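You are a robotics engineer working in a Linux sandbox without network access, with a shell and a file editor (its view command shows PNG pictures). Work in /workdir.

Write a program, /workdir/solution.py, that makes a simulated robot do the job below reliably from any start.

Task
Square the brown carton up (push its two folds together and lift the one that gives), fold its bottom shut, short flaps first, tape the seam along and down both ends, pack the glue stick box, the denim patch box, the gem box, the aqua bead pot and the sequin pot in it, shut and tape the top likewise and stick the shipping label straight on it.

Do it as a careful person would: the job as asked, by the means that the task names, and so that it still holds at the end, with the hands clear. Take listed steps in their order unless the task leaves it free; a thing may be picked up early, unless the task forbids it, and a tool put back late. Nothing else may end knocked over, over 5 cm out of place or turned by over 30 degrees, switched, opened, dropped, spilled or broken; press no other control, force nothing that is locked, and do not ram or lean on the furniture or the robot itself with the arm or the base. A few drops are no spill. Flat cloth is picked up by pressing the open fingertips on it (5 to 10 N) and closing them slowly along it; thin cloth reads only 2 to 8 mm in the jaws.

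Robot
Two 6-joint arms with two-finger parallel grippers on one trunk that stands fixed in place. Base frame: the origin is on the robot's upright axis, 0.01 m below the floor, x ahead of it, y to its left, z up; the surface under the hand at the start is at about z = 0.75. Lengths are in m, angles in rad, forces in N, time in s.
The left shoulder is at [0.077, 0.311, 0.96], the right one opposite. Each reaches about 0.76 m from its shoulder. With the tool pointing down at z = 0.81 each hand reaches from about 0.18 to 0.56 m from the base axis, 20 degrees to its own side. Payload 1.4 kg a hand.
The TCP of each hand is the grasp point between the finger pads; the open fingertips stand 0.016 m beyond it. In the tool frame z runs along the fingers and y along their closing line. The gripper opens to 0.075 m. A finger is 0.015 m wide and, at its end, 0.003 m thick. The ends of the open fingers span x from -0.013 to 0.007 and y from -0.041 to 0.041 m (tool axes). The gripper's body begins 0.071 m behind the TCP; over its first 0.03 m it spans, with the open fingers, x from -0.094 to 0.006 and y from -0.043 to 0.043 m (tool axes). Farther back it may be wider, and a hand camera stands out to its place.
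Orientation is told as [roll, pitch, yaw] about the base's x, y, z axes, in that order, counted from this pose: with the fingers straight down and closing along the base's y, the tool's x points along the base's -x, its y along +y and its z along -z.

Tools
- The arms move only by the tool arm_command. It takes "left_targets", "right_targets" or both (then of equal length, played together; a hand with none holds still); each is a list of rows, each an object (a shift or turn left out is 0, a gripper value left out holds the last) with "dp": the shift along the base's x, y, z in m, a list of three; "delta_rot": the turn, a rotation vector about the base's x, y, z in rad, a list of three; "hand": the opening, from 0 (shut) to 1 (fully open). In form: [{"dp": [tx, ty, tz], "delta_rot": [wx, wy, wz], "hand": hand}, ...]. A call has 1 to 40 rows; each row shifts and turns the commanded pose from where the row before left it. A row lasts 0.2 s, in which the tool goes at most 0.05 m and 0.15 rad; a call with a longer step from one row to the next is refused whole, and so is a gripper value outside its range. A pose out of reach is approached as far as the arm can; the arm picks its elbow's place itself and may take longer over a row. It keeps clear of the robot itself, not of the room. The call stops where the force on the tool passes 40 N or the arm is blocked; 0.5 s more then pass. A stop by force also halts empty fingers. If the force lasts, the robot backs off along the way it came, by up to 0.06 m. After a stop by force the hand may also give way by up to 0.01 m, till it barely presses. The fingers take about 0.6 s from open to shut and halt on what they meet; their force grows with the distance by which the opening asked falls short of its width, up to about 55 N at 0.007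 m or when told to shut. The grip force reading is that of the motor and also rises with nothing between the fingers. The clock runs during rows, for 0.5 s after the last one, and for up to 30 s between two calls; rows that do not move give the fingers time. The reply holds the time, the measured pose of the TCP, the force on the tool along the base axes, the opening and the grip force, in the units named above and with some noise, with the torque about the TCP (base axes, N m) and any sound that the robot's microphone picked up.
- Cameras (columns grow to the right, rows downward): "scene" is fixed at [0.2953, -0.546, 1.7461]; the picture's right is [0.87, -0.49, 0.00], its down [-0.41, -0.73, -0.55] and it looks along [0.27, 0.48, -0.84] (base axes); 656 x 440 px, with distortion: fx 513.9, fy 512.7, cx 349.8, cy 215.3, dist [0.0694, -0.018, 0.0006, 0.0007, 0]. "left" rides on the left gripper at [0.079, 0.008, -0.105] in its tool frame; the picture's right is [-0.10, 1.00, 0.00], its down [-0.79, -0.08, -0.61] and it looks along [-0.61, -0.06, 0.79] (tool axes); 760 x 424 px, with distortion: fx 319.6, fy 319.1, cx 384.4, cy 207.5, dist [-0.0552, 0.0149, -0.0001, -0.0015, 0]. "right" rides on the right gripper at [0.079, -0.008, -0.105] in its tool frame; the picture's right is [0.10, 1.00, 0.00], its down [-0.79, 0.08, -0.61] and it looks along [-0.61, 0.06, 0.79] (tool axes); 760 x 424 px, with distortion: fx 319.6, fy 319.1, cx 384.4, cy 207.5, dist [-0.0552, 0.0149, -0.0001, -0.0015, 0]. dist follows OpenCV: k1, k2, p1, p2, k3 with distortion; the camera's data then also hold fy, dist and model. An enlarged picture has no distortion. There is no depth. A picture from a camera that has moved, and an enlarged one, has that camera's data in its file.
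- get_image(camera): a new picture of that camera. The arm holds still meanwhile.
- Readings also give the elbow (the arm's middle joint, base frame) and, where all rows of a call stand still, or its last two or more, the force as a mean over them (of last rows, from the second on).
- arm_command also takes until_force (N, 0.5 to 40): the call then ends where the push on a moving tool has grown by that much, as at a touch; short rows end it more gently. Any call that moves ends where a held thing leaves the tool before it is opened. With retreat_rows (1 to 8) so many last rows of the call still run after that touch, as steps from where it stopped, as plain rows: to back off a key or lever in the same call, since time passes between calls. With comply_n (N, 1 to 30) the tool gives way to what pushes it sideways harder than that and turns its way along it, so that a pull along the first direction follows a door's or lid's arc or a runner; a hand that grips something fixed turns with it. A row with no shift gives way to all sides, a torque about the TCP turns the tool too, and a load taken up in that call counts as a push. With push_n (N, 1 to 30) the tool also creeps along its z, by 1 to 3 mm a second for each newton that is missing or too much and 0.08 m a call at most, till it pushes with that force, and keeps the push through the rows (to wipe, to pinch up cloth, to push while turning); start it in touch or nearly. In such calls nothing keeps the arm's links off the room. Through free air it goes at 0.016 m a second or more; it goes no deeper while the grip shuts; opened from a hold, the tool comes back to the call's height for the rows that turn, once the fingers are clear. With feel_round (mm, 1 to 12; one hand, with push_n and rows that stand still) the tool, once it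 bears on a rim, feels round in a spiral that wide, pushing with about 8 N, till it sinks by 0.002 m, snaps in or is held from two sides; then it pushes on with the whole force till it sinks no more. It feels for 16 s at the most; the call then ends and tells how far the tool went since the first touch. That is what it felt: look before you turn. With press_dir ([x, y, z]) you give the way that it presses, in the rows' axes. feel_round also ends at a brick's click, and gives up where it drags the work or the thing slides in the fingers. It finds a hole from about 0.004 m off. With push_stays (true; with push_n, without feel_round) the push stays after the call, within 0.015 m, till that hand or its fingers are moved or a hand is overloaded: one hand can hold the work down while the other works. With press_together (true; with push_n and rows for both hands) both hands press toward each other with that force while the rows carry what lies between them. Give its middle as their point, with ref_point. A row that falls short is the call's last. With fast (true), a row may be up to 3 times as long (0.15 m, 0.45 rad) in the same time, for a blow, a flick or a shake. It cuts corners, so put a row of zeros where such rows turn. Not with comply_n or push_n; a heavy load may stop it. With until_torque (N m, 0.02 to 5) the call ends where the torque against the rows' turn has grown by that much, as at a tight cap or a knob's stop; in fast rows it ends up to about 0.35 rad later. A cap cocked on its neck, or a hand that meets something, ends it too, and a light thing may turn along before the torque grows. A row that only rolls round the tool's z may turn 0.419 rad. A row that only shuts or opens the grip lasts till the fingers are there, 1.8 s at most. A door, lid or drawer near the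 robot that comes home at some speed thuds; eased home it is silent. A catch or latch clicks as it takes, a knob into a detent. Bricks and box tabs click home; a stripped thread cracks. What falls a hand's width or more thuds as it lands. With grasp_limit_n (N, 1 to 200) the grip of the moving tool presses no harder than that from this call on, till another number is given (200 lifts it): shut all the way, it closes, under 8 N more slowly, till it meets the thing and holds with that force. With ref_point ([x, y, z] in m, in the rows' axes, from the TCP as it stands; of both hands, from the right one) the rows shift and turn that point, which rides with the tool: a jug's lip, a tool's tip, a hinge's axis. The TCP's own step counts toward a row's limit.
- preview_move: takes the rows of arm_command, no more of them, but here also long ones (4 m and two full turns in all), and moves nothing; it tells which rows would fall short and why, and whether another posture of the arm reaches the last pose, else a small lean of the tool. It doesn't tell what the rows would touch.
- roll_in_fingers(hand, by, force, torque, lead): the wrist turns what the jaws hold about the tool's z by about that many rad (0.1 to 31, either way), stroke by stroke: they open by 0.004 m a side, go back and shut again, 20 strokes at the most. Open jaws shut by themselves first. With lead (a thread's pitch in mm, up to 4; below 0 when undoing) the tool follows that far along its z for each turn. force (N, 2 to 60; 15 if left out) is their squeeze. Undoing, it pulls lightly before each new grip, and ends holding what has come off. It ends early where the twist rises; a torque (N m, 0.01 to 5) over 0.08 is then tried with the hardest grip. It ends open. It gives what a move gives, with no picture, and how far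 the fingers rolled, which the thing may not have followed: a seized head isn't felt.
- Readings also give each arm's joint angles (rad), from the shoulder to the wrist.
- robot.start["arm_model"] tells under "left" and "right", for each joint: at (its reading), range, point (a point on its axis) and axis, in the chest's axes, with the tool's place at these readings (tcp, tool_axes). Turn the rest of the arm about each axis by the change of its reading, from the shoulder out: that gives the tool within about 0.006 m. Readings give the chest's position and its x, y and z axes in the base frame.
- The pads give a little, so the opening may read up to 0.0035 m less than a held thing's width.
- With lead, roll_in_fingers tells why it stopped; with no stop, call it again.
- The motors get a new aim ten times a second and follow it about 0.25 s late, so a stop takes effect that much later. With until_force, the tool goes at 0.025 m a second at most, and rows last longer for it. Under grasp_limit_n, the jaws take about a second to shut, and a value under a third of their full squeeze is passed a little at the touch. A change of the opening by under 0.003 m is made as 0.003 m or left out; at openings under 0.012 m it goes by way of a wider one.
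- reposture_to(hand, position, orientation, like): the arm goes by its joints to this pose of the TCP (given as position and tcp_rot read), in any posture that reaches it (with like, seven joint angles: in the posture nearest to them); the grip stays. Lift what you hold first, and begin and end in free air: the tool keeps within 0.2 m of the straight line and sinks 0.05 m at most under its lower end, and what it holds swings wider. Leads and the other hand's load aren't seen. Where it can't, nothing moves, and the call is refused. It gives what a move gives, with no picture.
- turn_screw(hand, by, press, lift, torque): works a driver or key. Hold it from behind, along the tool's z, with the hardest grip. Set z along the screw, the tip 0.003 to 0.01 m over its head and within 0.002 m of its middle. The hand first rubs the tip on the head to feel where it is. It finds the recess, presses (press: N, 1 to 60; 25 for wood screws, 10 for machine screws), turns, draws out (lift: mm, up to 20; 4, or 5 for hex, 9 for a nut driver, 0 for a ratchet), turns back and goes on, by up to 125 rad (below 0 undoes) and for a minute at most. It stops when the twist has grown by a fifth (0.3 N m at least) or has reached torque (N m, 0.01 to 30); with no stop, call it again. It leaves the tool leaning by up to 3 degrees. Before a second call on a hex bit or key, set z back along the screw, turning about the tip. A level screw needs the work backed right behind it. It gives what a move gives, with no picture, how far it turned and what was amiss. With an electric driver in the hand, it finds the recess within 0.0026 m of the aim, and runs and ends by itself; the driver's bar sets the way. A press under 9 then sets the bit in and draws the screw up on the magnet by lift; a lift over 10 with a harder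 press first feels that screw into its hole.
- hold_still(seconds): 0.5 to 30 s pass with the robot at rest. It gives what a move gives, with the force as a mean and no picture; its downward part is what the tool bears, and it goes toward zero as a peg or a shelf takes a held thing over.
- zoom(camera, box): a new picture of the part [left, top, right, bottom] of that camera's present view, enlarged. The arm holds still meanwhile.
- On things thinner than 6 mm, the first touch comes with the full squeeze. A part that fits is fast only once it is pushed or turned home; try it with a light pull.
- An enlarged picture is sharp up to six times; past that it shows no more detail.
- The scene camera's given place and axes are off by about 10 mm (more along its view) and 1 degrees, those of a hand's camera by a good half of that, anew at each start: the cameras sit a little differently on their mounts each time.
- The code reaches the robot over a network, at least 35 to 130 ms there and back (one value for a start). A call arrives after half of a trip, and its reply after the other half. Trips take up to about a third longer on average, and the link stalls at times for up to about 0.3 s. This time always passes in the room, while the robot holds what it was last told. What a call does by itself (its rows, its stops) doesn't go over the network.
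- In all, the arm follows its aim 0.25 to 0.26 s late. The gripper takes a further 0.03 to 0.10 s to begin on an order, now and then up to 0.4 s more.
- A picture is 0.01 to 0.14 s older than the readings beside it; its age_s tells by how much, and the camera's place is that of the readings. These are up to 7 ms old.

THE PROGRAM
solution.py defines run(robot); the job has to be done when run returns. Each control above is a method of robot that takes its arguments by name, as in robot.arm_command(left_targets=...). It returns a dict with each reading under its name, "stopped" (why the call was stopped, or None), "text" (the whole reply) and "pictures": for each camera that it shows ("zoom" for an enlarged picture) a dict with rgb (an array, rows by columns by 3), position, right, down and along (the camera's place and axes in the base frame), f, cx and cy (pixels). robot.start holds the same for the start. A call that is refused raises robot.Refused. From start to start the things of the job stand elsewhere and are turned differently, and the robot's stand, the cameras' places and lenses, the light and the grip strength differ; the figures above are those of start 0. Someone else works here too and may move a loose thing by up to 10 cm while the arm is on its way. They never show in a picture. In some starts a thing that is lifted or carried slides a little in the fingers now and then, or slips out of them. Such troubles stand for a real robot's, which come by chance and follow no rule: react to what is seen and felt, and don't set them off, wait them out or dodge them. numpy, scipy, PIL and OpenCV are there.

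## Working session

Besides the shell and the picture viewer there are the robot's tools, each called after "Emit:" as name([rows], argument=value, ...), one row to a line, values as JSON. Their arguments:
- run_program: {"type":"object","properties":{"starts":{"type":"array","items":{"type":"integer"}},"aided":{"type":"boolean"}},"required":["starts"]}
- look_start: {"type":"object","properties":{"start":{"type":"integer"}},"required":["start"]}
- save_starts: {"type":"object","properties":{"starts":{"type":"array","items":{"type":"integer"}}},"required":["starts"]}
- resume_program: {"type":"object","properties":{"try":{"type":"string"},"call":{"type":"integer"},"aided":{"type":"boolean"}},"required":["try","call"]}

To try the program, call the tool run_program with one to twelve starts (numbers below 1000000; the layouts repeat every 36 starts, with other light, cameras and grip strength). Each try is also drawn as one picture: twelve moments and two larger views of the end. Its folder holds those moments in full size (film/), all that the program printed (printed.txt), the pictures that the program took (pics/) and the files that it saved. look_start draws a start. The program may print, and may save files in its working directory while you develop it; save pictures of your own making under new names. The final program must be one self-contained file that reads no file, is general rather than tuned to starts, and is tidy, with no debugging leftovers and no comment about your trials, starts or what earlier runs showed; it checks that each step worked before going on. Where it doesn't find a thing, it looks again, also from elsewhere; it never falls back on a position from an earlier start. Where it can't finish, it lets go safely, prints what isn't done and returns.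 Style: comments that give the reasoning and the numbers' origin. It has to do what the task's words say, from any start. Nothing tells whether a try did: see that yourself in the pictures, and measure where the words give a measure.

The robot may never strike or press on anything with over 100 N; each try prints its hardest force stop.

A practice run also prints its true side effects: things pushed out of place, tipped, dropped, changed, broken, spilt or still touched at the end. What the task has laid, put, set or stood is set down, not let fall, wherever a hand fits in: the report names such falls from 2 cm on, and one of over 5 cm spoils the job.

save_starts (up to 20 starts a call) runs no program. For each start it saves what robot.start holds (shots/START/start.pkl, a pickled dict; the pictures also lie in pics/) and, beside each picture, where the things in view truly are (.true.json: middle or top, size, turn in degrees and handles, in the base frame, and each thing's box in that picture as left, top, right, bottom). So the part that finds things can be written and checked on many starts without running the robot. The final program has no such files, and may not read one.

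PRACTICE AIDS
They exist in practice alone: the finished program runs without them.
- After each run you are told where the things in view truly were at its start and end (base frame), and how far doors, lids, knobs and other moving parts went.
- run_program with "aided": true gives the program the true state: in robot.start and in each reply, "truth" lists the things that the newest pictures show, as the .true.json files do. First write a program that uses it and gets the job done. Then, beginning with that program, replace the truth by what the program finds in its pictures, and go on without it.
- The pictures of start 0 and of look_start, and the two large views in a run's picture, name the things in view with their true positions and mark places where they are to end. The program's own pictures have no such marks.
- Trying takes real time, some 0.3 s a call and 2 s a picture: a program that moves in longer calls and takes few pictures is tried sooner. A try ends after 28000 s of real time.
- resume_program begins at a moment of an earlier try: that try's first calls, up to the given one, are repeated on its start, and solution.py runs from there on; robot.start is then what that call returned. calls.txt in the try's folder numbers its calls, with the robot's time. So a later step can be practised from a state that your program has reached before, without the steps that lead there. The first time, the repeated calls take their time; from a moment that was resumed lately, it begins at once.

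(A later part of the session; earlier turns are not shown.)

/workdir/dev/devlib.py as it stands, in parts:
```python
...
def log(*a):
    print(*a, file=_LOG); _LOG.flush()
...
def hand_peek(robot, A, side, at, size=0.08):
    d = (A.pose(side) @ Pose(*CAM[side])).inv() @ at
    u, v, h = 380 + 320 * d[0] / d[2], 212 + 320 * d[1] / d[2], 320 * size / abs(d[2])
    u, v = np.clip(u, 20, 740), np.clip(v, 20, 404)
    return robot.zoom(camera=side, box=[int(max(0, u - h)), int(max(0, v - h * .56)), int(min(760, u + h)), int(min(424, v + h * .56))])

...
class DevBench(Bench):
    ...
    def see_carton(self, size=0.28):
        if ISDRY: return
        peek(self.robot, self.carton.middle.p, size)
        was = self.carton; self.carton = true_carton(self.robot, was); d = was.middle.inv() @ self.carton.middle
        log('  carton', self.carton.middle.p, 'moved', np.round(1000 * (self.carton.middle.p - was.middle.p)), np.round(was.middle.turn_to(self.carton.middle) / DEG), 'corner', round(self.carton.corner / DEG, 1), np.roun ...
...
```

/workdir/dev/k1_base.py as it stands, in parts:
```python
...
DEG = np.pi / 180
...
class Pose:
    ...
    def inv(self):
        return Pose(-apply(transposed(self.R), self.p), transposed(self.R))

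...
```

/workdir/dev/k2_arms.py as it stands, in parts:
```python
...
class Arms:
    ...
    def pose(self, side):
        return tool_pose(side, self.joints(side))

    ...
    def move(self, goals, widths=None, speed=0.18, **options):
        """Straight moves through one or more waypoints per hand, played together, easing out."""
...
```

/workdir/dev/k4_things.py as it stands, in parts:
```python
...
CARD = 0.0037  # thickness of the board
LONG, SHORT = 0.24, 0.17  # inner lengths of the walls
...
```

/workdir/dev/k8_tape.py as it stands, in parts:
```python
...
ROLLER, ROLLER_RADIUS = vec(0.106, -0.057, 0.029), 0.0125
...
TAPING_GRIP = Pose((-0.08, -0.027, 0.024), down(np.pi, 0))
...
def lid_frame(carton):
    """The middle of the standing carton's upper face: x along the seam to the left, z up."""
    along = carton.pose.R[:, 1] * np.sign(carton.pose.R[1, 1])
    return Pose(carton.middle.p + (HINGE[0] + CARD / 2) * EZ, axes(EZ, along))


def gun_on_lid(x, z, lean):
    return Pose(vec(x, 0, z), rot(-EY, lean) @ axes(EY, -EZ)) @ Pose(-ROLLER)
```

```bash
cd /workdir && cat dev/k5_bench.py dev/k7_carton.py dev/k8_tape.py
```

```text
# ----------------------------------------------------------------------------
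# The bench: what is known about the table, and moves that respect it
# ----------------------------------------------------------------------------
REST = {side: Pose((0.27, -MIRROR[side] * 0.46, 1.02), down(0, 15 * DEG)) for side in SIDES}


class Bench:
    def __init__(self, robot):
        self.robot, self.arms = robot, Arms(robot)
        self.table, self.carton = None, None
        self.places = {}  # pose of each thing in SHAPES that stands on the table
        self.clutter = Boxes()
        self.load = {side: NO_BALLS for side in SIDES}

    def slab(self):
        return Boxes.spanning((0.15, 1.2, -1, 1, self.table - 0.1, self.table))

    def things(self, names):
        return sum((SHAPES[name].at(self.places[name]) for name in names if name in self.places), Boxes())

    def balls(self, side, pose=None, opening=None):
        q = arm_posture(side, self.arms.aim[side] if pose is None else pose)[0]
        return np.column_stack(arm_balls(side, q, self.arms.width[side] if opening is None else opening, self.load[side]))

    def weigh(self, options, openings, work=None, touched=(), alone=False):
        """Score and plan: the best stroke for each hand in `options` (strokes and their costs), the hands keeping clear of each other.

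        `work` lists the carton's boxes step by step. With `alone`, the other hand will be out of the way.
        """
        steps = range(next(iter(options.values()))[0].shape[1])
        work = [boxes + self.slab() + self.things(touched) for boxes in work or [self.carton.boxes()] * len(steps)]
        avoid = self.clutter + self.things(set(self.places) - set(touched))

        def best(side, others):
            spaces = [Space(side, avoid, work[k], others[k], openings[side], self.load[side]) for k in steps]
            index, score = best_stroke(spaces, *options[side])
            return options[side][0][index], score

        plans = []
        for first in options:
            second = OTHER[first]
            stroke, score = best(first, [NO_BALLS if alone or second in options else self.balls(second)] * len(steps))
            plans.append((score, {first: stroke}))
            if second in options:
                answer, more = best(second, [self.balls(first, pose, openings[first]) for pose in stroke])
                plans[-1] = score + more, {first: stroke, second: answer}
        return min(plans, key=lambda scored: scored[0])

    def decide(self, what, plans):
        score, plan = min(plans, key=lambda scored: scored[0])
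        if score >= HOPELESS:
            raise Failed(f"there is no way to {what}")
        return plan

    def choose(self, what, options, openings, work=None, touched=()):
        return self.decide(what, [self.weigh(options, openings, work, touched)])

    def weigh_hands(self, strokes, cost, opening, work=None, touched=()):
        """Scored plans for work that either hand may do by itself."""
        return [self.weigh({side: (strokes, cost)}, {side: opening}, work, touched, True) for side in SIDES]

    def travel(self, goals, widths=None, upright=False):
        """Bring the hands to their goals through free air, one after the other."""
        avoid = self.clutter + self.things(self.places) + self.slab() + self.carton.boxes()
        for side, goal in goals.items():
            width = (widths or {}).get(side, self.arms.width[side])
            space = Space(side, avoid, Boxes(), self.balls(OTHER[side]), max(width, self.arms.width[side]), self.load[side])
            way = space.route(self.arms.aim[side], goal, upright)
            stopped = self.arms.move({side: way}, {side: width})
            if stopped:
                raise Failed(f"the {side} hand was stopped on its way: {stopped}")

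    def rest(self, *sides):
        self.travel({side: REST[side] for side in sides or SIDES})

    def wait(self, seconds):
        for part in np.diff(np.linspace(0, seconds, int(seconds // 30) + 2)):
            self.arms.reply = self.robot.hold_still(seconds=float(part))


def step_of(plan, index):
    return {side: stroke[index] for side, stroke in plan.items()}


# ----------------------------------------------------------------------------
# Turning the carton and folding its flaps
# ----------------------------------------------------------------------------
PINCH_OPENING, PINCH_FORCE = 0.055, 6.0
FLAP_OPENING, FLAP_GRIP = 0.035, 25.0


def carton_way(bench, goal):
    """Poses of the carton's middle from where it is to `goal`, just clear of the table, and its boxes at each.

    The first and the last pose come twice, for the hands to come and to go.
    """
    start = bench.carton.middle
    shape = bench.carton.boxes().at(start.inv())

    def afloat(pose, gap):
        return pose.shifted((bench.table + gap - shape.at(pose).corners()[..., 2].min()) * EZ)

    way = stacked([start] * 2 + [afloat(start.toward(goal, s), 0.016) for s in np.linspace(0, 1, 5)] + [afloat(goal, 0)] * 2)
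    return way, [shape.at(pose) for pose in way]


def carry_by_flap(bench, goals, end):
    """Take one of the open flaps at `end` in the jaws and set the carton's middle at the best of the `goals`."""
    arms, carton = bench.arms, bench.carton
    wall, across, slant, face = grid(range(4), np.linspace(-1, 1, 5), np.arange(-60, 61, 10) * DEG, (-1, 1))
    grips = Pose(vec(FLAP - 0.022, across * np.where(wall % 2, 0.05, 0.08), 0), rot(EZ, slant) @ axes(-EX, face[:, None] * EY))
    grips = carton.middle.inv() @ carton.flap_frames()[end][wall] @ grips
    plans = []
    for goal, cost in goals:
        way, boxes = carton_way(bench, goal)
        off = vec(np.r_[0.05, np.zeros(len(way) - 2), 0.05] * (1 if end == TOP else -1), 0, 0)
        plans += bench.weigh_hands(way @ grips[:, None].shifted(off), cost + 0.5 * slant**2 + 0.2 * across**2, FLAP_OPENING, boxes)
    plan = bench.decide("carry the carton", plans)
    side, = plan
    bench.rest(OTHER[side])
    bench.travel(step_of(plan, 0), {side: FLAP_OPENING})
    arms.move(step_of(plan, 1), speed=0.06)
    arms.stay({side: 0}, rows=1, grasp_limit_n=FLAP_GRIP)
    arms.move({side: plan[side][2:-1]}, speed=0.1)
    arms.stay({side: FLAP_OPENING}, rows=1)
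    arms.move(step_of(plan, -1), speed=0.1)
    bench.carton = carton.changed(plan[side][-2] @ plan[side][1].inv() @ carton.pose)


def carry_pinched(bench, goal):
    """Pinch the carton between the open fingertips of both hands, on its short walls, and set its middle at `goal`."""
    arms, carton = bench.arms, bench.carton
    way, boxes = carton_way(bench, goal)
    gaps = np.r_[0.035, np.zeros(len(way) - 2), 0.035]
    around, lean = grid(np.arange(0, 360, 7.5) * DEG, np.arange(-45, 46, 5) * DEG)
    options, inward = {}, {}
    for wall in (LEFT_WALL, RIGHT_WALL):
        face = carton.middle.inv() @ carton.walls()[wall]
        side = RIGHT if carton.walls()[wall].R[1, 2] > 0 else LEFT
        hand = Pose(vec(0, 0, -CARD - gaps), (rot(EZ, around) @ rot(EY, lean))[:, None]) @ Pose(-TIP)
        options[side] = way @ face @ hand, lean**2
        inward[side] = (way @ face).R[..., 2]
    widths = dict.fromkeys(SIDES, PINCH_OPENING)
    plan = bench.choose("turn the carton", options, widths, boxes)
    bench.travel(step_of(plan, 0), widths)
    arms.move(step_of(plan, 1), speed=0.04)
    for k in range(1, len(way) - 1):
        arms.move(step_of(plan, k), speed=0.08, push={side: PINCH_FORCE * inward[side][k] for side in SIDES})
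    arms.stay(push=dict.fromkeys(SIDES, ZERO), rows=3)
    arms.move(step_of(plan, -1), speed=0.06)
    bench.carton = carton.changed(way[-1] @ carton.middle.inv() @ carton.pose)


def two_tip_strokes(frames):
    """Ways for two open fingertips to follow a flap's outer face through its `frames`, and their costs."""
    first, last, twist, untwist, face = grid(np.arange(-60, 21, 10) * DEG, np.arange(0, 61, 10) * DEG,
                                             *[np.arange(-30, 31, 10) * DEG] * 2, (0, np.pi))
    share = np.linspace(0, 1, len(frames))
    lean, twist = [a[:, None] + (b - a)[:, None] * share for a, b in ((first, last), (twist, untwist))]
    tips = Pose(vec(0.069 - 0.03 * np.abs(twist), 0, -CARD / 2), rot(EZ, twist) @ rot(EY, lean) @ rot(EZ, face)[:, None])
    # Leaning more than 45 degrees away from the camera, the fingers would lie on their sloping edges.
    on_edge = np.maximum(lean * np.cos(face)[:, None] - 35 * DEG, 0)[:, -1] / (10 * DEG)
    return frames @ tips @ Pose(-TIP), (1 - np.cos(lean) + 3 * twist**2).mean(-1) + on_edge**2


def one_tip_strokes(frames):
    """The same for shut fingertips, which may come from any side."""
    follow = frames[-1].turn_to(frames) * vec(0, 0.3)[:, None, None, None]
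    turned = (rot(follow) @ ATTITUDES[:, None]).reshape(-1, len(frames), 3, 3)
    strokes = Pose(frames @ (0.062, 0, -CARD / 2), turned) @ Pose(-TIP)
    return strokes, 1 - dot(turned[..., 2], frames.R[..., 2]).mean(-1)


def plan_fold(bench, end, walls, angle, strokes, opening):
    carton = bench.carton.squared()
    flaps = dict(zip(SIDES, sorted(walls, key=lambda wall: -carton.walls().p[wall, 1])))
    states = [carton.changed(flaps={(end, wall): carton.flaps[end, wall] * (1 - share) + angle * share - back for wall in walls})
              for share, back in [(0, 22 * DEG)] + [(share, 0) for share in np.linspace(0, 1, 7)]]
    frames = {side: stacked([state.flap_frames()[end, flaps[side]] for state in states]) for side in SIDES}
    boxes = [state.boxes() for state in states[1:2] + states[1:]]
    return bench.weigh({side: strokes(frames[side]) for side in SIDES}, dict.fromkeys(SIDES, opening), boxes), frames


def fold_pair(bench, end, walls, angle, strokes, opening, hold):
    """Fold two opposite flaps at once, so that the two pushes cancel and the carton stays where it is."""
    arms = bench.arms
    scored, frames = plan_fold(bench, end, walls, angle, strokes, opening)
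    plan = bench.decide("fold the flaps", [scored])
    bench.travel(step_of(plan, 0), dict.fromkeys(SIDES, opening))
    for k, force in enumerate((0, 2, 3, 4, 4.5, 5, 6), 1):
        arms.move(step_of(plan, k), speed=0.06, push={side: force * frames[side].R[k, :, 2] for side in SIDES})
    bench.wait(hold)
    arms.move({side: plan[side][-2:0:-1] for side in SIDES}, speed=0.1, push=dict.fromkeys(SIDES, ZERO))
    bench.carton = bench.carton.squared().changed(flaps={(end, wall): 0.72 * angle for wall in walls})


# ----------------------------------------------------------------------------
# The tape gun
# ----------------------------------------------------------------------------
ROLLER, ROLLER_RADIUS = vec(0.106, -0.057, 0.029), 0.0125
GUN_WEIGHT, GUN_CENTRE = 3.7, vec(-0.01, -0.012, 0.025)
HANDLE_OPENING = 0.05
CARRY_GRIP = Pose((-0.09, -0.027, 0.024), down(0, 25 * DEG))
TAPING_GRIP = Pose((-0.08, -0.027, 0.024), down(np.pi, 0))


def take_gun(bench, grip):
    arms, at = bench.arms, bench.places[GUN] @ grip
    bench.travel({RIGHT: at @ Pose(-0.06 * EZ)}, {RIGHT: HANDLE_OPENING})
    arms.move({RIGHT: at}, speed=0.06)
    arms.settle(RIGHT, tolerance=0.003, tries=2)
    arms.stay({RIGHT: 0}, rows=1, grasp_limit_n=200)
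    del bench.places[GUN]
    bench.held = grip.inv()
    arms.burden[RIGHT], bench.load[RIGHT] = (GUN_WEIGHT, bench.held @ GUN_CENTRE), GUN_SHAPE.at(bench.held).balls()
    arms.move({RIGHT: at.shifted(0.04 * EZ)}, speed=0.06)


def put_gun(bench, place):
    arms, at = bench.arms, place @ bench.held.inv()
    bench.travel({RIGHT: at.shifted(0.04 * EZ)})
    arms.move({RIGHT: at}, speed=0.05)
    arms.burden[RIGHT], bench.load[RIGHT], bench.places[GUN] = (0.0, ZERO), NO_BALLS, place
    arms.stay(push={RIGHT: ZERO}, rows=2)
    arms.stay({RIGHT: HANDLE_OPENING}, rows=1)
    arms.move({RIGHT: at @ Pose(-0.06 * EZ)}, speed=0.1)


def lid_frame(carton):
    """The middle of the standing carton's upper face: x along the seam to the left, z up."""
    along = carton.pose.R[:, 1] * np.sign(carton.pose.R[1, 1])
    return Pose(carton.middle.p + (HINGE[0] + CARD / 2) * EZ, axes(EZ, along))


def gun_on_lid(x, z, lean):
    return Pose(vec(x, 0, z), rot(-EY, lean) @ axes(EY, -EZ)) @ Pose(-ROLLER)
```

```bash
cd /workdir && cat dev/devlib.py dev/e7.py
```

```text
# ---- dev harness ----
import pickle, time, json, traceback
np.set_printoptions(precision=3, suppress=True, linewidth=220)
CACHED = True
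_LOG = open('log.txt', 'w')
def log(*a):
    print(*a, file=_LOG); _LOG.flush()
_SKIP = ('left_', 'right_', 'chest', 't:', 'left joints allow', 'right joints allow', 'taken', 'stops so far')
class Spy:
    saved = None
    def __init__(self, robot, n0=0):
        self._r = robot; self.start = robot.start; self.Refused = robot.Refused; self.n = n0
        self._c = None; self.wall = 2; self.truth = {}; self.arms = None; self.hist = []; self.seen = set(); self.state_fn = None; self.states = {}
        self._note(robot.start)
    def _note(self, r):
        self.seen = set()
        for t in r.get('truth') or []:
            self.truth[t['name']] = t; self.seen.add(t['name'])
    def carton(self):
        T = self.truth
        s = ''
        if 'brown carton' in self.seen:
            c = T['brown carton']; s = f"C{c['centre']} y{c['yaw']:.0f} t{c['tilt']}"
        elif 'brown carton inside' in self.seen:
            c = T['brown carton inside']; s = f"I{c['top']} y{c['yaw']:.0f}"
        wall = None
        for k in sorted(self.seen):
            if 'now' in T[k]:
                if k.endswith('wall'): wall = 180 - T[k]['now'] if 'back' in k else T[k]['now']
                elif abs(T[k]['now']) > 2.9: s += ' ' + ''.join(w[0] for w in k.split()[2:4]) + f"={T[k]['now']:.0f}"
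        if wall is not None: s += f' W={wall:.1f}'; self.wall = wall
        return s
    def __getattr__(self, name):
        f = getattr(self._r, name)
        def g(**k):
            if self.state_fn: self.states[self.n] = self.state_fn()
            r = f(**k); self.n += 1; self._note(r)
            rec = {a: b for a, b in r.items() if a != 'pictures'}; rec['n'] = self.n; rec['call'] = name
            if self.arms:
                rec['aim'] = {s: (p.p, p.R) for s, p in self.arms.aim.items()}; rec['sent'] = {s: (p.p, p.R) for s, p in self.arms.sent.items()}
                rec['push'] = dict(self.arms.push); rec['wanted'] = dict(self.arms.wanted); rec['going'] = dict(self.arms.going); rec['trim'] = dict(self.arms.trim); rec['offset'] = dict(self.arms.offset); rec['width'] = dict(self.arms.width); rec['point'] = dict(self.arms.point); rec['burden'] = dict(self.arms.burden)
            self.hist.append(rec)
            s = f"#{self.n} {name[:4]}"
            if name in ('get_image', 'zoom'):
                c = self.carton()
                if c == self._c or not c: return r
                s += ' ' + k['camera'] + ' ' + c; self._c = c
            if 'left_position' in r:
                s += f" t={r['t']}"
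                for side in SIDES:
                    if side + '_targets' in k or k.get('hand') == side or name == 'hold_still':
                        P = read_pose(r, side)
                        if self.arms:
                            keep = self.arms.reply; self.arms.reply = r; P = self.arms.pose(side); self.arms.reply = keep
                        s += f" | {side[0].upper()}{P.p}"
                        if self.arms:
                            A = self.arms.aim[side]
                            s += f" e{np.round((P.p - A.p) * 1000).astype(int)} r{np.round(rotvec(P.R @ A.R.T) / DEG).astype(int)}"
                        s += f" F{np.round(r.get(side + '_mean force', r[side + '_ft_force'])).astype(int)} w{r[side + '_gripper_width'] * 1000:.1f}"
                c = self.carton()
                if c != getattr(self, '_c', None): s += ' ' + c
                self._c = c
            ex = [l for l in r['text'].split('\n') if not l.startswith(_SKIP) and 'times; it has' not in l]
            if ex: s += '  !! ' + ' / '.join(ex)
            log(s)
            return r
        return g
    def save(self):
        if self.state_fn: self.states[self.n] = self.state_fn()
        pickle.dump(self.hist, open('hist.pkl', 'wb')); pickle.dump(self.states, open('states.pkl', 'wb'))

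def true_flat(robot):
    """frame: x toward top flaps, y to left; origin at left fold, on the table"""
    c = robot.truth['brown carton inside']
    return planar(*c['top'][:2], robot.table, (c['yaw'] + 90) * DEG) @ Pose((0.0448, 0.12, 0))
WALLN = ('front', 'right', 'back', 'left')
def true_carton(robot, guess=None):
    T = robot.truth
    if guess is None: guess = Carton(true_flat(robot) @ Pose((0, -0.12, CARD)))
    def make(x): return Carton(Pose(guess.pose.p + x[:3], rot(x[3:6]) @ guess.pose.R), guess.corner + x[6], flaps)
    flaps = guess.flaps.copy()
    for e, en in enumerate(('bottom', 'top')):
        for w, wn in enumerate(WALLN):
            if f'brown carton {wn} {en} flap' in robot.seen: flaps[e, w] = T[f'brown carton {wn} {en} flap']['now'] * DEG
    names = ['brown carton'] + [f'brown carton {w} wall' for w in WALLN[1:]] + [f'brown carton {w} {e} flap' for e in ('bottom', 'top') for w in WALLN]
    def f(x):
        c = make(x); p = c.boxes().pose.p
        r = [p[i] - T[n]['centre'] for i, n in enumerate(names) if n in robot.seen]
        if 'brown carton inside' in robot.seen: r.append(c.pose @ (-0.0448, 0, 0.085) - T['brown carton inside']['top'])
        return np.r_[np.ravel(r), x * 0.002]
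    o = least_squares(f, np.zeros(7))
    if np.abs(o.fun).max() > 0.003: log('true_carton residual', np.abs(o.fun).max())
    return make(o.x)
def true_gun(robot):
    t = robot.truth['red tape gun']
    return planar(*t['handles'][0][:2], robot.table, t['yaw'] * DEG) @ Pose((0.1235, 0.027, 0))
OFFSETS = {28: {'left': [1.51, 0.02, 0.05, -2.63, 1.3, -3.61], 'right': [-0.57, 0.18, 0.1, -0.55, 1.24, 2.26]}, 35: {'left': [-0.66, 0.1, 0.13, 3.26, 0.83, 0.87], 'right': [-0.1, -0.04, 0.42, 0.59, -3.59, -0.52]}}
def peek(robot, at, size=0.3):
    """zoom the scene camera on a place"""
    c = SCENE0 or robot.start['pictures']['scene']
    d = np.asarray(at) - c['position']; z = d @ c['along']
    u, v = c['cx'] + c['f'] * (d @ c['right']) / z, c['cy'] + c['f'] * (d @ c['down']) / z
    h = c['f'] * size / z
    return robot.zoom(camera='scene', box=[int(max(0, u - h)), int(max(0, v - h * .67)), int(min(656, u + h)), int(min(440, v + h * .67))])

def run(robot):
    t0 = time.time()
    spy = Spy(robot, RESUME_N)
    arms = Arms(spy) if 'left_position' in spy.start else None
    if RESUME:
        h = pickle.loads(RESUME)
        spy.start = {**h['reply'], **spy.start}
        spy.truth = {**h['truth'], **spy.truth}
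        arms = Arms(spy)
        arms.aim = {s: Pose(*a) for s, a in h['aim'].items()}
        arms.sent = {s: Pose(*a) for s, a in h['sent'].items()}; arms.going = h['going']; arms.push = h['push']; arms.wanted = h['wanted']; arms.trim = h['trim']; arms.offset = h['offset']; arms.width = h['width']; arms.point = h.get('point', arms.point); arms.burden = h.get('burden', arms.burden)
        if h['reply'].get('stopped'): [arms.resync(s) for s in SIDES]
        spy.saved = h.get('state')
    spy.arms = arms
    spy.truth = {**KNOWN, **spy.truth}
    if 'shipping label' in KNOWN: spy.table = TABLE
    if START in OFFSETS and not RESUME and CACHED:
        arms.offset = {s: np.array(OFFSETS[START][s]) * DEG for s in SIDES}; [arms.resync(s) for s in SIDES]
    try:
        experiment(spy, arms)
    except Exception:
        log(traceback.format_exc()); print([l.strip()[:150] for l in traceback.format_exc().split('\n') if l.strip() and '^^' not in l and 'File' not in l][2:][-4:])
    spy.save()
    log('real time', round(time.time() - t0))

def describe(R):
    return f"z{np.round(R[:,2],2)} cam{np.round(R[:,0],2)}"
CAM = {LEFT: (vec(0.079, 0.008, -0.105), axes(vec(-0.61, -0.06, 0.79), vec(-0.1, 1, 0))), RIGHT: (vec(0.079, -0.008, -0.105), axes(vec(-0.61, 0.06, 0.79), vec(0.1, 1, 0)))}
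def hand_peek(robot, A, side, at, size=0.08):
    d = (A.pose(side) @ Pose(*CAM[side])).inv() @ at
    u, v, h = 380 + 320 * d[0] / d[2], 212 + 320 * d[1] / d[2], 320 * size / abs(d[2])
    u, v = np.clip(u, 20, 740), np.clip(v, 20, 404)
    return robot.zoom(camera=side, box=[int(max(0, u - h)), int(max(0, v - h * .56)), int(min(760, u + h)), int(min(424, v + h * .56))])

ISDRY = 'DRY' in globals()
def plain(o):
    if type(o).__name__ in ('Pose', 'Boxes', 'Carton', 'Mount', 'Lens'): return ('OBJ', type(o).__name__, plain(vars(o)))
    if isinstance(o, dict): return {k: plain(v) for k, v in o.items()}
    if isinstance(o, (list, tuple)): return type(o)(plain(v) for v in o)
    if isinstance(o, np.ndarray): return np.array(o)
    return o
def unplain(o):
    if isinstance(o, tuple) and len(o) == 3 and isinstance(o[0], str) and o[0] == 'OBJ':
        x = object.__new__(globals()[o[1]]); vars(x).update(unplain(o[2])); return x
    if isinstance(o, dict): return {k: unplain(v) for k, v in o.items()}
    if isinstance(o, (list, tuple)): return type(o)(unplain(v) for v in o)
    return o
def true_place(robot, name):
    T = robot.truth; z = robot.table
    if name == GUN: return true_gun(robot)
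    if name == FEEDER: t = KNOWN['shipping label']; return planar(*t['centre'][:2], z, (t['yaw'] + 90) * DEG) @ Pose((0.027, 0, 0))
    if name == BOARD:
        if 'order board' in T: t = T['order board']; return planar(*t['centre'][:2], z, (t['yaw'] + 90) * DEG)
        return planar(*np.mean([KNOWN[n]['centre'][:2] for n in ('denim patch box', 'gem box') if n in KNOWN], 0), z, (KNOWN['glue stick box']['yaw'] + 90) * DEG)
    t = T[name]; return planar(*t['centre'][:2], t['foot_top_z'][0], t['yaw'] * DEG)
class DevBench(Bench):
    def __init__(self, robot, arms):
        Bench.__init__(self, robot); self.arms = arms
        if getattr(robot, 'saved', None): vars(self).update(unplain(robot.saved))
        else:
            self.table = robot.table
            self.places = {n: true_place(robot, n) for n in SHAPES if n in robot.truth or n in (FEEDER, BOARD) or (n == GUN and 'red tape gun' in robot.truth)}
            x = KNOWN['shipping label']['centre'][0]
            self.clutter = Boxes.spanning((x + 0.04, x + 0.3, -0.2, 0.3, self.table, self.table + 0.27))
            self.carton = true_carton(robot)
        robot.state_fn = lambda: plain({k: v for k, v in vars(self).items() if k not in ('robot', 'arms', 'eyes')})
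    def decide(self, what, plans):
        log('>', what, 'scores', sorted(round(float(p[0]), 2) for p in plans)[:3])
        plan = Bench.decide(self, what, plans)
        for side, s in plan.items(): log('>    ', side, 'margin', margin(side, s).min().round(2), describe(s.R[0]), '->', describe(s.R[-1]))
        return plan
    def see_carton(self, size=0.28):
        if ISDRY: return
        peek(self.robot, self.carton.middle.p, size)
        was = self.carton; self.carton = true_carton(self.robot, was); d = was.middle.inv() @ self.carton.middle
        log('  carton', self.carton.middle.p, 'moved', np.round(1000 * (self.carton.middle.p - was.middle.p)), np.round(was.middle.turn_to(self.carton.middle) / DEG), 'corner', round(self.carton.corner / DEG, 1), np.round(self.carton.flaps / DEG).astype(int).tolist())
def standing(x, y, yaw, up):
    """middle pose; yaw = heading of the long side's normal"""
    return Pose((x, y, 0), rot(EZ, yaw) @ rot(EY, np.pi / 2 if up == BOTTOM else -np.pi / 2))
def experiment(robot, A):
    b=DevBench(robot,A); b.places[GUN]=true_gun(robot)
    take_gun(b,CARRY_GRIP); put_gun(b,planar(0.39,-0.45,robot.table,-110*DEG)@Pose((0.085,0.027,0)))
    if not ISDRY: robot.get_image(camera=RIGHT); b.places[GUN]=true_gun(robot)
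    take_gun(b,TAPING_GRIP)
    lid=lid_frame(b.carton); E=LONG/2+CARD+ROLLER_RADIUS
    for lean in (0,15,30,45,60): log('>',lean,margin(RIGHT,lid@gun_on_lid(vec(-E-0.03,-E,-E,-0.1,0,0.12),vec(-0.045,-0.045,0,0.013,0.013,0.013),lean*DEG)@TAPING_GRIP))
    for lean in (-15,-30,-45,-60): log('>',lean,margin(RIGHT,lid@gun_on_lid(vec(-0.1,0,0.12,E),vec(0.013,0.013,0.013,-0.045),lean*DEG)@TAPING_GRIP))
    b.travel({RIGHT:lid@gun_on_lid(-E-0.04,-0.045,40*DEG)@TAPING_GRIP})
    shut=b.carton.changed(flaps={(0,0):np.pi/2,(0,2):np.pi/2})
    lean,tw,face=grid(np.arange(0,60,5)*DEG,np.arange(-40,41,10)*DEG,(0,np.pi))
    st=lid@Pose(vec(0.06,0,[0.06,0]),(rot(EZ,tw)@rot(EY,lean)@rot(EZ,face)@TOOL_DOWN)[:,None])@Pose(-TIP)
    p=b.choose('hold',{LEFT:(st,(lean-0.5)**2+tw**2)},{LEFT:0.075},[b.carton.boxes(),shut.boxes()])
    b.travel(step_of(p,0),{LEFT:0.075}); A.move(step_of(p,1),speed=0.05,push={LEFT:-12*EZ})
    b.see_carton()
    robot.get_image(camera=RIGHT); robot.get_image(camera=LEFT)
```

```bash
cd /workdir && ls runs | tail -5 && ls runs/039_start28 runs/039_start28/pics runs/039_start28/film && cat dev/build.py dev/dry.py dev/mont.py dev/off.py dev/util.py && cat dev/e3.py
```

```text
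035_start28
036_start28
037_start28
038_start28
039_start28
runs/039_start28:
calls.txt
film
film.png
hist.pkl
log.txt
pics
printed.txt
solution.py
states.pkl

runs/039_start28/film:
00_190s.png
01_201s.png
02_236s.png
03_264s.png
04_291s.png
05_307s.png
06_307s.png
07_340s.png
08_365s.png
09_388s.png
10_411s.png
11_417s.png

runs/039_start28/pics:
134_right.json
134_right.png
144_zoom.json
144_zoom.png
145_right.json
145_right.png
146_left.json
146_left.png
import sys,glob,pickle,json,os
exp=sys.argv[1]
src=''.join(open(f).read() for f in sorted(glob.glob('/workdir/dev/k[0-9]*.py')))
res=None;n=0;sc=None
START=int(sys.argv[2]); KNOWN={}
for f in glob.glob(f'/workdir/shots/{START%36}/pics/*.true.json'):
    d=json.load(open(f))
    for t in (d if isinstance(d,list) else d.get('things',d)): KNOWN[t['name']]=t
for f in glob.glob(f'/workdir/runs/019_start{START}/hist.pkl'):
    for h in pickle.load(open(f,'rb')):
        for t in h.get('truth') or []: KNOWN[t['name']]=t
TABLE=KNOWN['glue stick box']['foot_top_z'][0]-0.008
if len(sys.argv)>3:
    d=glob.glob(f'/workdir/runs/{int(sys.argv[3]):03d}_start{START}*')[0]; n=int(sys.argv[4])
    H=[h for h in pickle.load(open(d+'/hist.pkl','rb')) if h['n']<=n]
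    truth={}
    for h in H:
        for t in h.get('truth') or []: truth[t['name']]=t
    rep=[h for h in H if 'left_position' in h][-1]
    st=pickle.load(open(d+'/states.pkl','rb')).get(n)
    res=pickle.dumps({**{k:H[-1][k] for k in ('aim','sent','going','trim','push','wanted','offset','width','point','burden') if k in H[-1]},'reply':rep,'truth':truth,'state':st})
    s=int(os.path.basename(d).split('start')[1].split('_')[0])
    f=d+'/pics/000_scene.json'
    sc=json.load(open(f if os.path.exists(f) else f'/workdir/shots/{s}/pics/000_scene.json'))
    print('resume',os.path.basename(d),n)
src+=f"\nRESUME={res!r}\nRESUME_N={n}\nSCENE0={sc!r}\nSTART={START}\nKNOWN={KNOWN!r}\nTABLE={TABLE}\n"+open('/workdir/dev/devlib.py').read()+'\n'+''.join(open('/workdir/dev/'+e).read() for e in exp.split(','))
open('/workdir/solution.py','w').write(src)
compile(src,'solution.py','exec')
# offline dry run of solution.py with an ideal robot (reach check only)
import sys,os,pickle,json,glob,tempfile
import numpy as np
from scipy.spatial.transform import Rotation
start=int(sys.argv[1])%36
src=open('/workdir/solution.py').read()
os.chdir(tempfile.mkdtemp())
G={'DRY':True}
exec(compile(src,'solution.py','exec'),G)
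st=pickle.load(open(f'/workdir/shots/{start}/start.pkl','rb'))
truth={}
for f in glob.glob(f'/workdir/shots/{start}/pics/*.true.json'):
    d=json.load(open(f))
    for t in (d if isinstance(d,list) else d.get('things',d)): truth[t['name']]=t
class Fake:
    class Refused(Exception): pass
    def __init__(s):
        s.start=dict(st); s.start['truth']=list(truth.values()); s.r=dict(s.start); s.r['text']=''; s.r['stopped']=None
        s.P={k:G['read_pose'](st,k) for k in G['SIDES']}; s.worst=(9,)
        if G.get('RESUME'):
            h=pickle.loads(G['RESUME']); s.P={k:G['Pose'](*v) for k,v in h['sent'].items()}
            s.start={'pictures':st['pictures'],**h['reply'],'truth':list(h['truth'].values())}; s.r={**s.start,'text':'','stopped':None}
        s.n=0
    def arm_command(s,**k):
        s.n+=1
        for side in G['SIDES']:
            for row in k.get(side+'_targets',[]):
                P=s.P[side]; s.P[side]=G['Pose'](P.p+row['dp'],G['rot'](row['delta_rot'])@P.R)
                if 'hand' in row: s.r[side+'_gripper_width']=row['hand']*.075
                m=G['margin'](side,s.P[side])
                if m<s.worst[0]: s.worst=(round(m,3),s.n,side,np.round(s.P[side].p,3))
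            s.r[side+'_position']=list(s.P[side].p); s.r[side+'_tcp_rot']=list(Rotation.from_matrix(s.P[side].R@G['TOOL_DOWN']).as_euler('xyz'))
        return dict(s.r)
    def preview_move(s,**k): return {"text":""}
    def hold_still(s,**k): s.n+=1; return dict(s.r)
    def get_image(s,camera): s.n+=1; return {'text':'','pictures':st['pictures']}
    def zoom(s,camera,box): s.n+=1; return {'text':'','pictures':{'zoom':st['pictures'][camera]}}
F=Fake(); G['run'](F); print(''.join(l for l in open('log.txt') if l.startswith('>')),end=''); print('dry calls',F.n,'worst margin',F.worst)
import sys,glob
from PIL import Image,ImageDraw
# usage: mont.py run [pattern|n,n,..] [cols] [width]
d=sorted(glob.glob(f'/workdir/runs/{sys.argv[1]}*'))[-1]
pat=sys.argv[2] if len(sys.argv)>2 else ''
cols=int(sys.argv[3]) if len(sys.argv)>3 else 3
w=int(sys.argv[4]) if len(sys.argv)>4 else 520
fs=sorted(glob.glob(d+'/pics/*.png'),key=lambda f:(int(f.split('/')[-1].split('_')[0]),f))
num=lambda f:int(f.split('/')[-1].split('_')[0])
if pat and pat[0].isdigit():
    if '-' in pat:
        a,b=map(int,pat.split('-')); fs=[f for f in fs if a<=num(f)<=b]
    else: fs=[f for f in fs if num(f) in list(map(int,pat.split(',')))]
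else: fs=[f for f in fs if pat in f.split('/')[-1] and num(f)>0]
if not fs: Image.new("RGB",(8,8)).save("/workdir/dev/m.png"); sys.exit()
h=int(w*(0.67 if any(Image.open(f).width==656 for f in fs) else 0.56))
W=Image.new('RGB',(w*cols,h*((len(fs)+cols-1)//cols)))
for i,f in enumerate(fs):
    im=Image.open(f).convert('RGB'); im=im.resize((w,int(im.height*w/im.width)),Image.LANCZOS)
    ImageDraw.Draw(im).text((3,3),f.split('/')[-1][:-4],fill=(255,0,0))
    W.paste(im,(w*(i%cols),h*(i//cols)))
W.save('/workdir/dev/m.png')
exec(open('/workdir/dev/util.py').read())
class FakeArms:
    aim=dict(REST); width={s:0.0 for s in SIDES}
def bench0(table=0.74):
    b=object.__new__(Bench); b.arms=FakeArms(); b.table=table; b.places={}; b.clutter=Boxes(); b.load={s:NO_BALLS for s in SIDES}; return b
def put(b,x,y,R,flaps=np.zeros((2,4))):
    c=Carton(Pose(),np.pi/2,flaps); c=c.changed(Pose((x,y,0),R)@c.middle.inv())
    b.carton=c.changed(c.pose.shifted((b.table-c.boxes().corners()[...,2].min())*EZ)); return b.carton
def standR(yaw,up): return rot(EZ,yaw*DEG)@rot(EY,np.pi/2 if up==BOTTOM else -np.pi/2)
import sys,glob,json,pickle,os
sys.path.insert(0,'/workdir/dev')
for _f in sorted(glob.glob('/workdir/dev/k[0-9]*.py')): exec(compile(open(_f).read(),_f,'exec'))
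from PIL import Image
np.set_printoptions(precision=3,suppress=True,linewidth=200)
def loadpic(f):
    c=json.load(open(f[:-4]+'.json')); c={k:(np.array(v) if isinstance(v,list) else v) for k,v in c.items()}
    c['rgb']=np.array(Image.open(f).convert('RGB')); return c
def rundir(n,s=None):
    return sorted(glob.glob(f'/workdir/runs/{int(n):03d}_start'+('*' if s is None else str(s))))[0]
def hist(n,s=None): return pickle.load(open(rundir(n,s)+'/hist.pkl','rb'))
def save(im,f='/workdir/dev/m.png'): Image.fromarray(im).save(f)
def square(robot,A,top=110):
    L,R=SIDES
    def sp(side,**k): return dev_space(robot,A,side,**k)
    C=true_flat(robot); K=true_carton(robot)
    def F(*f): return C.R@vec(*f)
    ang=vec(2,6,15,30,50,70,90,top)*DEG
    pts=np.vstack([(0,-0.425,0.04),(0,-0.425,0.0),vec(0,-0.24-0.17*np.cos(ang)-0.005*np.sin(ang),0.17*np.sin(ang)-0.006-0.008*np.sin(ang))])
    r=poke(sp(R,work=K.boxes(),opening=0),C@pts,((overhang(ATTITUDES,F(0,1,0))-0.15)/0.05)**2+tilt(ATTITUDES)**2+3*dot(ATTITUDES[...,1],F(1,0,0))**2,name='r')
    l=poke(sp(L,work=K.changed(corner=85*DEG).boxes(),opening=0),C@np.array([(0,0.015,0.0),(0,0.004,0.0)]),(np.maximum(overhang(ATTITUDES,F(0,-1,0))+0.15,0)/0.05)**2+tilt(ATTITUDES)**2+3*dot(ATTITUDES[...,1],F(1,0,0))**2,name='l')
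    A.move({R:sp(R,work=K.boxes()).route(A.aim[R],r[0]),L:sp(L,work=K.boxes()).route(A.aim[L],l[0].shifted(0.04*EZ))},{R:0,L:0})
    A.move({L:l[0],R:r[1]},speed=0.08)
    A.move({L:l[1],R:r[2]},speed=0.03,push={L:F(0,-3,-4),R:F(0,3,-1)})
    A.stay(rows=6,push={L:F(0,-19,-6),R:F(0,19,0)})
    for P,f,t in zip(r[3:],(17,12,7,4,3,2,2),(0,0,0,0.1,0.2,0.35,0.5)):
        A.move({R:P,L:l[1].turned(F(-t,0,0),l[1]@TIP)},speed=0.06,push={L:F(0,-f,-2-f/5),R:F(0,f,0)})
    return C,l,r
def experiment(robot, A):
    L,R=SIDES
    C,l,r=square(robot,A)
    A.move({R:r[-1].shifted(C.R@(0,-0.12,0))},speed=0.08,push={L:ZERO,R:ZERO})
    robot.hold_still(seconds=2);robot.hold_still(seconds=20)
    peek(robot,C@(0,-0.2,0.05),0.35)
```

View /workdir/dev/m.png

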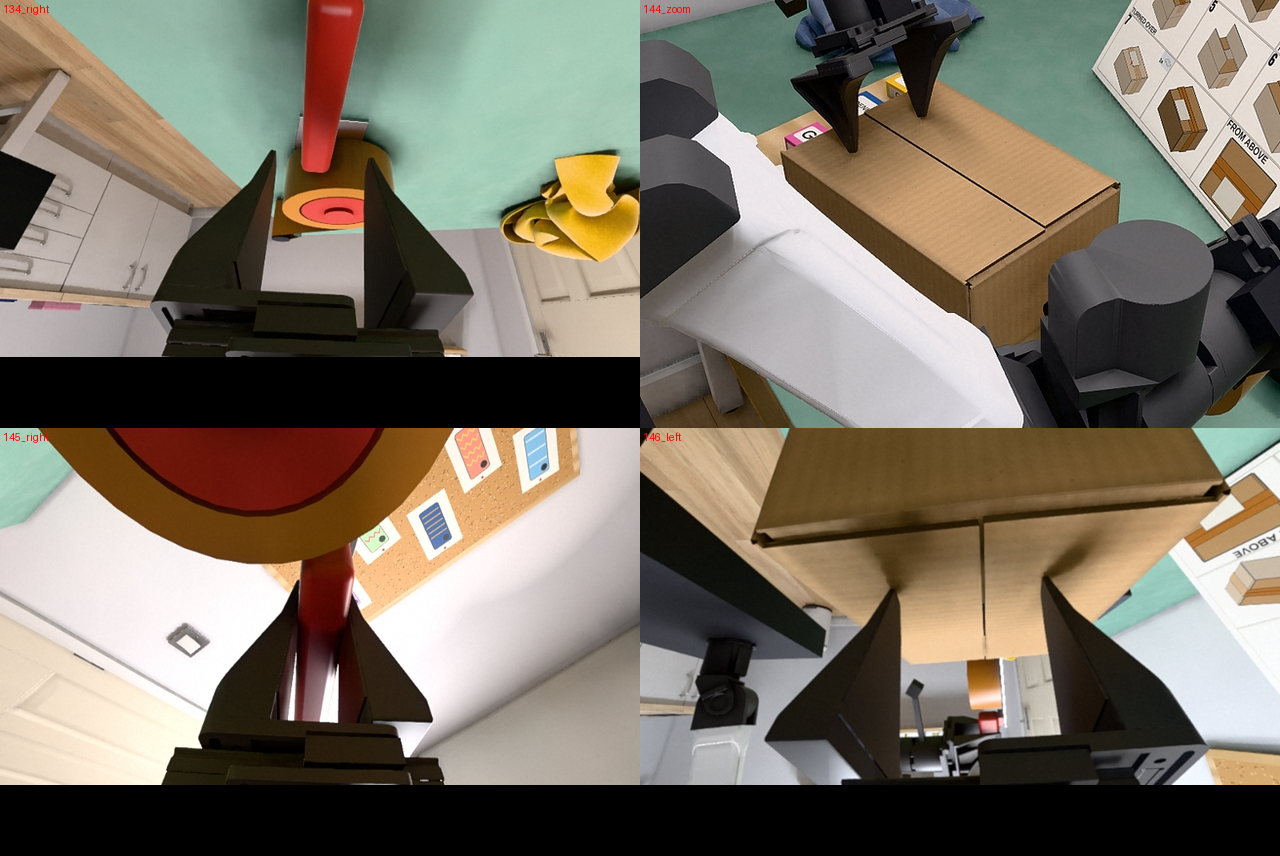

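```bash
cd /workdir && cat > dev/e8.py <<'E'
def experiment(robot, A):
    b=DevBench(robot,A)
    lid=lid_frame(b.carton); H=LONG/2+CARD; r=ROLLER_RADIUS; E=H+r
    A.point[RIGHT]=TAPING_GRIP.inv()@ROLLER
    def go(x,z,lean,fx=0,fz=0,speed=0.03):
        s=A.move({RIGHT:lid@gun_on_lid(x,z,lean*DEG)@TAPING_GRIP},speed=speed,push={RIGHT:lid.R@(fx,0,fz)})
        g=lid.inv()@A.pose(RIGHT)@TAPING_GRIP.inv(); log('   roller',np.round(1000*(g@ROLLER)),'axis',g.R[:,2])
    go(-E-0.012,-0.05,40)
    go(-E-0.004,-0.05,40,7)
    go(-E-0.004,-0.03,40,7,2)
    go(-E-0.004,-0.005,40,7,2)
    go(-H-r*.7-0.003,r*.7+0.003,25,5,-3)
    go(-H+0.005,r+0.004,10,2,-8)
    hand_peek(robot,A,LEFT,lid@(-H,0,0),0.12)
    go(-0.06,r+0.004,10,2,-8)
    hand_peek(robot,A,LEFT,lid@(-0.06,0,0),0.12)
    b.see_carton()
    go(-0.06,0.06,10)
    hand_peek(robot,A,LEFT,lid@(-0.08,0,0.02),0.12)
    b.see_carton()
    log([ (k,v) for k,v in robot.truth.items() if 'tape' in k])
E
dev/B e8.py 28 039 106
```

```text
resume 039_start28 106
dry calls 11 worst margin (np.float64(0.38), 1, 'right', array([ 0.5  , -0.288,  1.059]))
```

Emit:
resume_program(try="039_start28", call=106, aided=true)

```text
start 28: the program ran to its end; ended at 436 s after 13 calls; force stops 0; side effects: order carton back bottom is still touched; order carton front bottom is still touched; order tape gun is still touched; picture: runs/040_start28/film.png
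truly, at the start (base frame, m): brown carton middle [0.493, 0.022, 0.75], turned -91.0 degrees; glue stick box middle [0.617, 0.331, 0.768], turned -80.0 degrees; brown carton inside top [0.449, 0.023, 0.836], turned -91.0 degrees; denim patch box middle [0.538, 0.317, 0.767], turned -80.0 degrees; gem box middle [0.458, 0.303, 0.769], turned -80.0 degrees; aqua bead pot middle [0.373, 0.334, 0.775], turned -80.0 degrees; sequin pot middle [0.389, 0.245, 0.775], turned -80.0 degrees; shipping label middle [0.673, -0.267, 0.823], turned -87.0 degrees; brown carton back bottom flap middle [0.396, -0.145, 0.76], turned to 0.0 degrees (shut 90.0, open 0.0); brown carton front bottom flap middle [0.4, 0.024, 0.75], turned to 0.0 degrees (shut 90.0, open 0.0); brown carton right bottom flap middle [0.399, -0.181, 0.753], turned to -0.0 degrees (shut 90.0, open 0.0); brown carton left bottom flap middle [0.404, 0.059, 0.757], turned to 0.0 degrees (shut 90.0, open 0.0); brown carton back wall middle [0.49, -0.147, 0.76], turned to 178.0 degrees (shut 90.0, open 0.0); brown carton right wall middle [0.489, -0.183, 0.753], turned to 2.0 degrees (shut 90.0, open 0.0); brown carton left wall middle [0.494, 0.057, 0.757], turned to 2.0 degrees (shut 90.0, open 0.0); brown carton back top flap middle [0.583, -0.15, 0.76], turned to 0.0 degrees (shut 90.0, open 0.0)
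truly, at the end (base frame, m): brown carton middle [0.365, -0.024, 0.884], turned -80.0 degrees; glue stick box middle [0.617, 0.332, 0.768], turned -80.0 degrees; brown carton inside top [0.45, -0.009, 0.929], turned -80.0 degrees; denim patch box middle [0.539, 0.325, 0.767], turned -82.0 degrees; gem box middle [0.458, 0.304, 0.769], turned -80.0 degrees; aqua bead pot middle [0.373, 0.335, 0.775], turned -80.0 degrees; sequin pot middle [0.389, 0.246, 0.775], turned -80.0 degrees; shipping label middle [0.673, -0.267, 0.823], turned -87.0 degrees; brown carton left bottom flap middle [0.436, 0.07, 0.931], turned to 90.0 degrees (shut 90.0, open 0.0); brown carton left wall middle [0.428, 0.112, 0.884], turned to 90.8 degrees (shut 90.0, open 0.0); red tape gun middle [0.465, -0.132, 1.122], turned 100.0 degrees; brown carton front bottom flap middle [0.407, -0.017, 0.935], turned to 90.3 degrees (shut 90.0, open 0.0); brown carton back bottom flap middle [0.493, 0.002, 0.935], turned to 89.5 degrees (shut 90.0, open 0.0); brown carton back wall middle [0.535, 0.009, 0.884], turned to 89.2 degrees (shut 90.0, open 0.0); brown carton right bottom flap middle [0.463, -0.085, 0.931], turned to 90.0 degrees (shut 90.0, open 0.0); brown carton left top flap middle [0.428, 0.112, 0.795], turned to -0.0 degrees (shut 90.0, open 0.0)
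truly, parts that move: brown carton back bottom flap turns from 90 (shut) to 0 (open) degrees: 0 at the start, 0 to 90.2 on the way, 89.5 at the end; brown carton front bottom flap turns from 90 (shut) to 0 (open) degrees: 0 at the start, 0 to 90.3 on the way, 90.3 at the end; brown carton right bottom flap turns from 90 (shut) to 0 (open) degrees: -0 at the start, -0 to 90 on the way, 90 at the end; brown carton left bottom flap turns from 90 (shut) to 0 (open) degrees: 0 at the start, 0 to 90 on the way, 90 at the end; brown carton back wall turns from 90 (shut) to 0 (open) degrees: 178 at the start, 89.2 to 178 on the way, 89.2 at the end; brown carton right wall turns from 90 (shut) to 0 (open) degrees: 2 at the start, 2 to 90.7 on the way, 90.7 at the end; brown carton left wall turns from 90 (shut) to 0 (open) degrees: 2 at the start, 2 to 90.8 on the way, 90.8 at the end; brown carton back top flap turns from 90 (shut) to 0 (open) degrees: 0 at the start, 0 to 0 on the way, 0 at the end
```

```bash
cd /workdir && W=600 dev/L "" 3 520
```

```text
runs/040_start28
#107 | R[0.502 -0.302 1.01 ] e[0 -4 1] r[0 0 -1] F[6 -3 -4] w21.8 C[0.364, -0.028, 0.884] y-80 t90 bb=90 fb=90 lb=90 rb=90 W=90.7
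 roller [-151. -1. -49.] axis [0.01 1. 0.002]
#108 | R[0.502 -0.3 1.016] e[1 -9 6] r[-1 -1 -1] F[9 -15 -6] w21.8 !! heard: rip
 roller [-153. -4. -48.] axis [0.019 1. -0.015]
#109 | R[0.504 -0.298 1.037] e[3 -7 7] r[-1 -2 -1] F[2 -10 -11] w22.1 C[0.365, -0.027, 0.885] y-80 t90 bb=90 fb=90 lb=90 rb=90 W=90.8 !! heard: rip
 roller [-151. -7. -26.] axis [0.015 1. -0.023]
#110 | R[0.488 -0.243 1.067] e[-12 48 12] r[9 2 11] F[1 0 -8] w21.8 C[0.365, -0.024, 0.884] y-80 t90 bb=90 fb=90 lb=90 rb=90 W=90.8 !! heard: rip
 roller [-77. 33. 30.] axis [-0.188 0.982 -0.01 ]
#111 | R[0.483 -0.216 1.094] e[-11 34 -10] r[6 4 8] F[1 -2 -6] w21.8
 roller [-84. 28. 16.] axis [-0.135 0.99 0.042]
#112 | R[0.477 -0.169 1.127] e[-6 21 -4] r[5 2 5] F[-3 -2 0] w21.8
 roller [-81. 13. 19.] axis [-0.089 0.996 0.019]
#114 | R[0.47 -0.124 1.131] e[-3 8 -1] r[2 1 2] F[-4 -5 2] w21.8
 roller [-45. 6. 18.] axis [-0.033 0.999 0.008]
 carton [0.45 -0.008 0.884] moved [1. 5. -0.] [-0. -0. 1.] corner 90.9 [[90, 90, 90, 90], [2, 0, 0, 0]]
#117 | R[0.472 -0.131 1.17 ] e[-1 1 -5] r[0 1 0] F[0 0 -9] w21.8
 roller [-58. 4. 55.] axis [-0.008 1. 0.013]
 carton [0.45 -0.008 0.884] moved [-0. 0. -0.] [0. 0. -0.] corner 90.9 [[90, 90, 90, 90], [2, 0, 0, 0]]
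[('red tape gun', {'name': 'red tape gun', 'centre': [0.465, -0.132, 1.122], 'size': [0.307, 0.125, 0.058], 'yaw': 100.0, 'tilt': 90, 'foot_top_z': [0.959, 1.284], 'handles': [[0.465, -0.133, 1.217]]})]
real time 36
```

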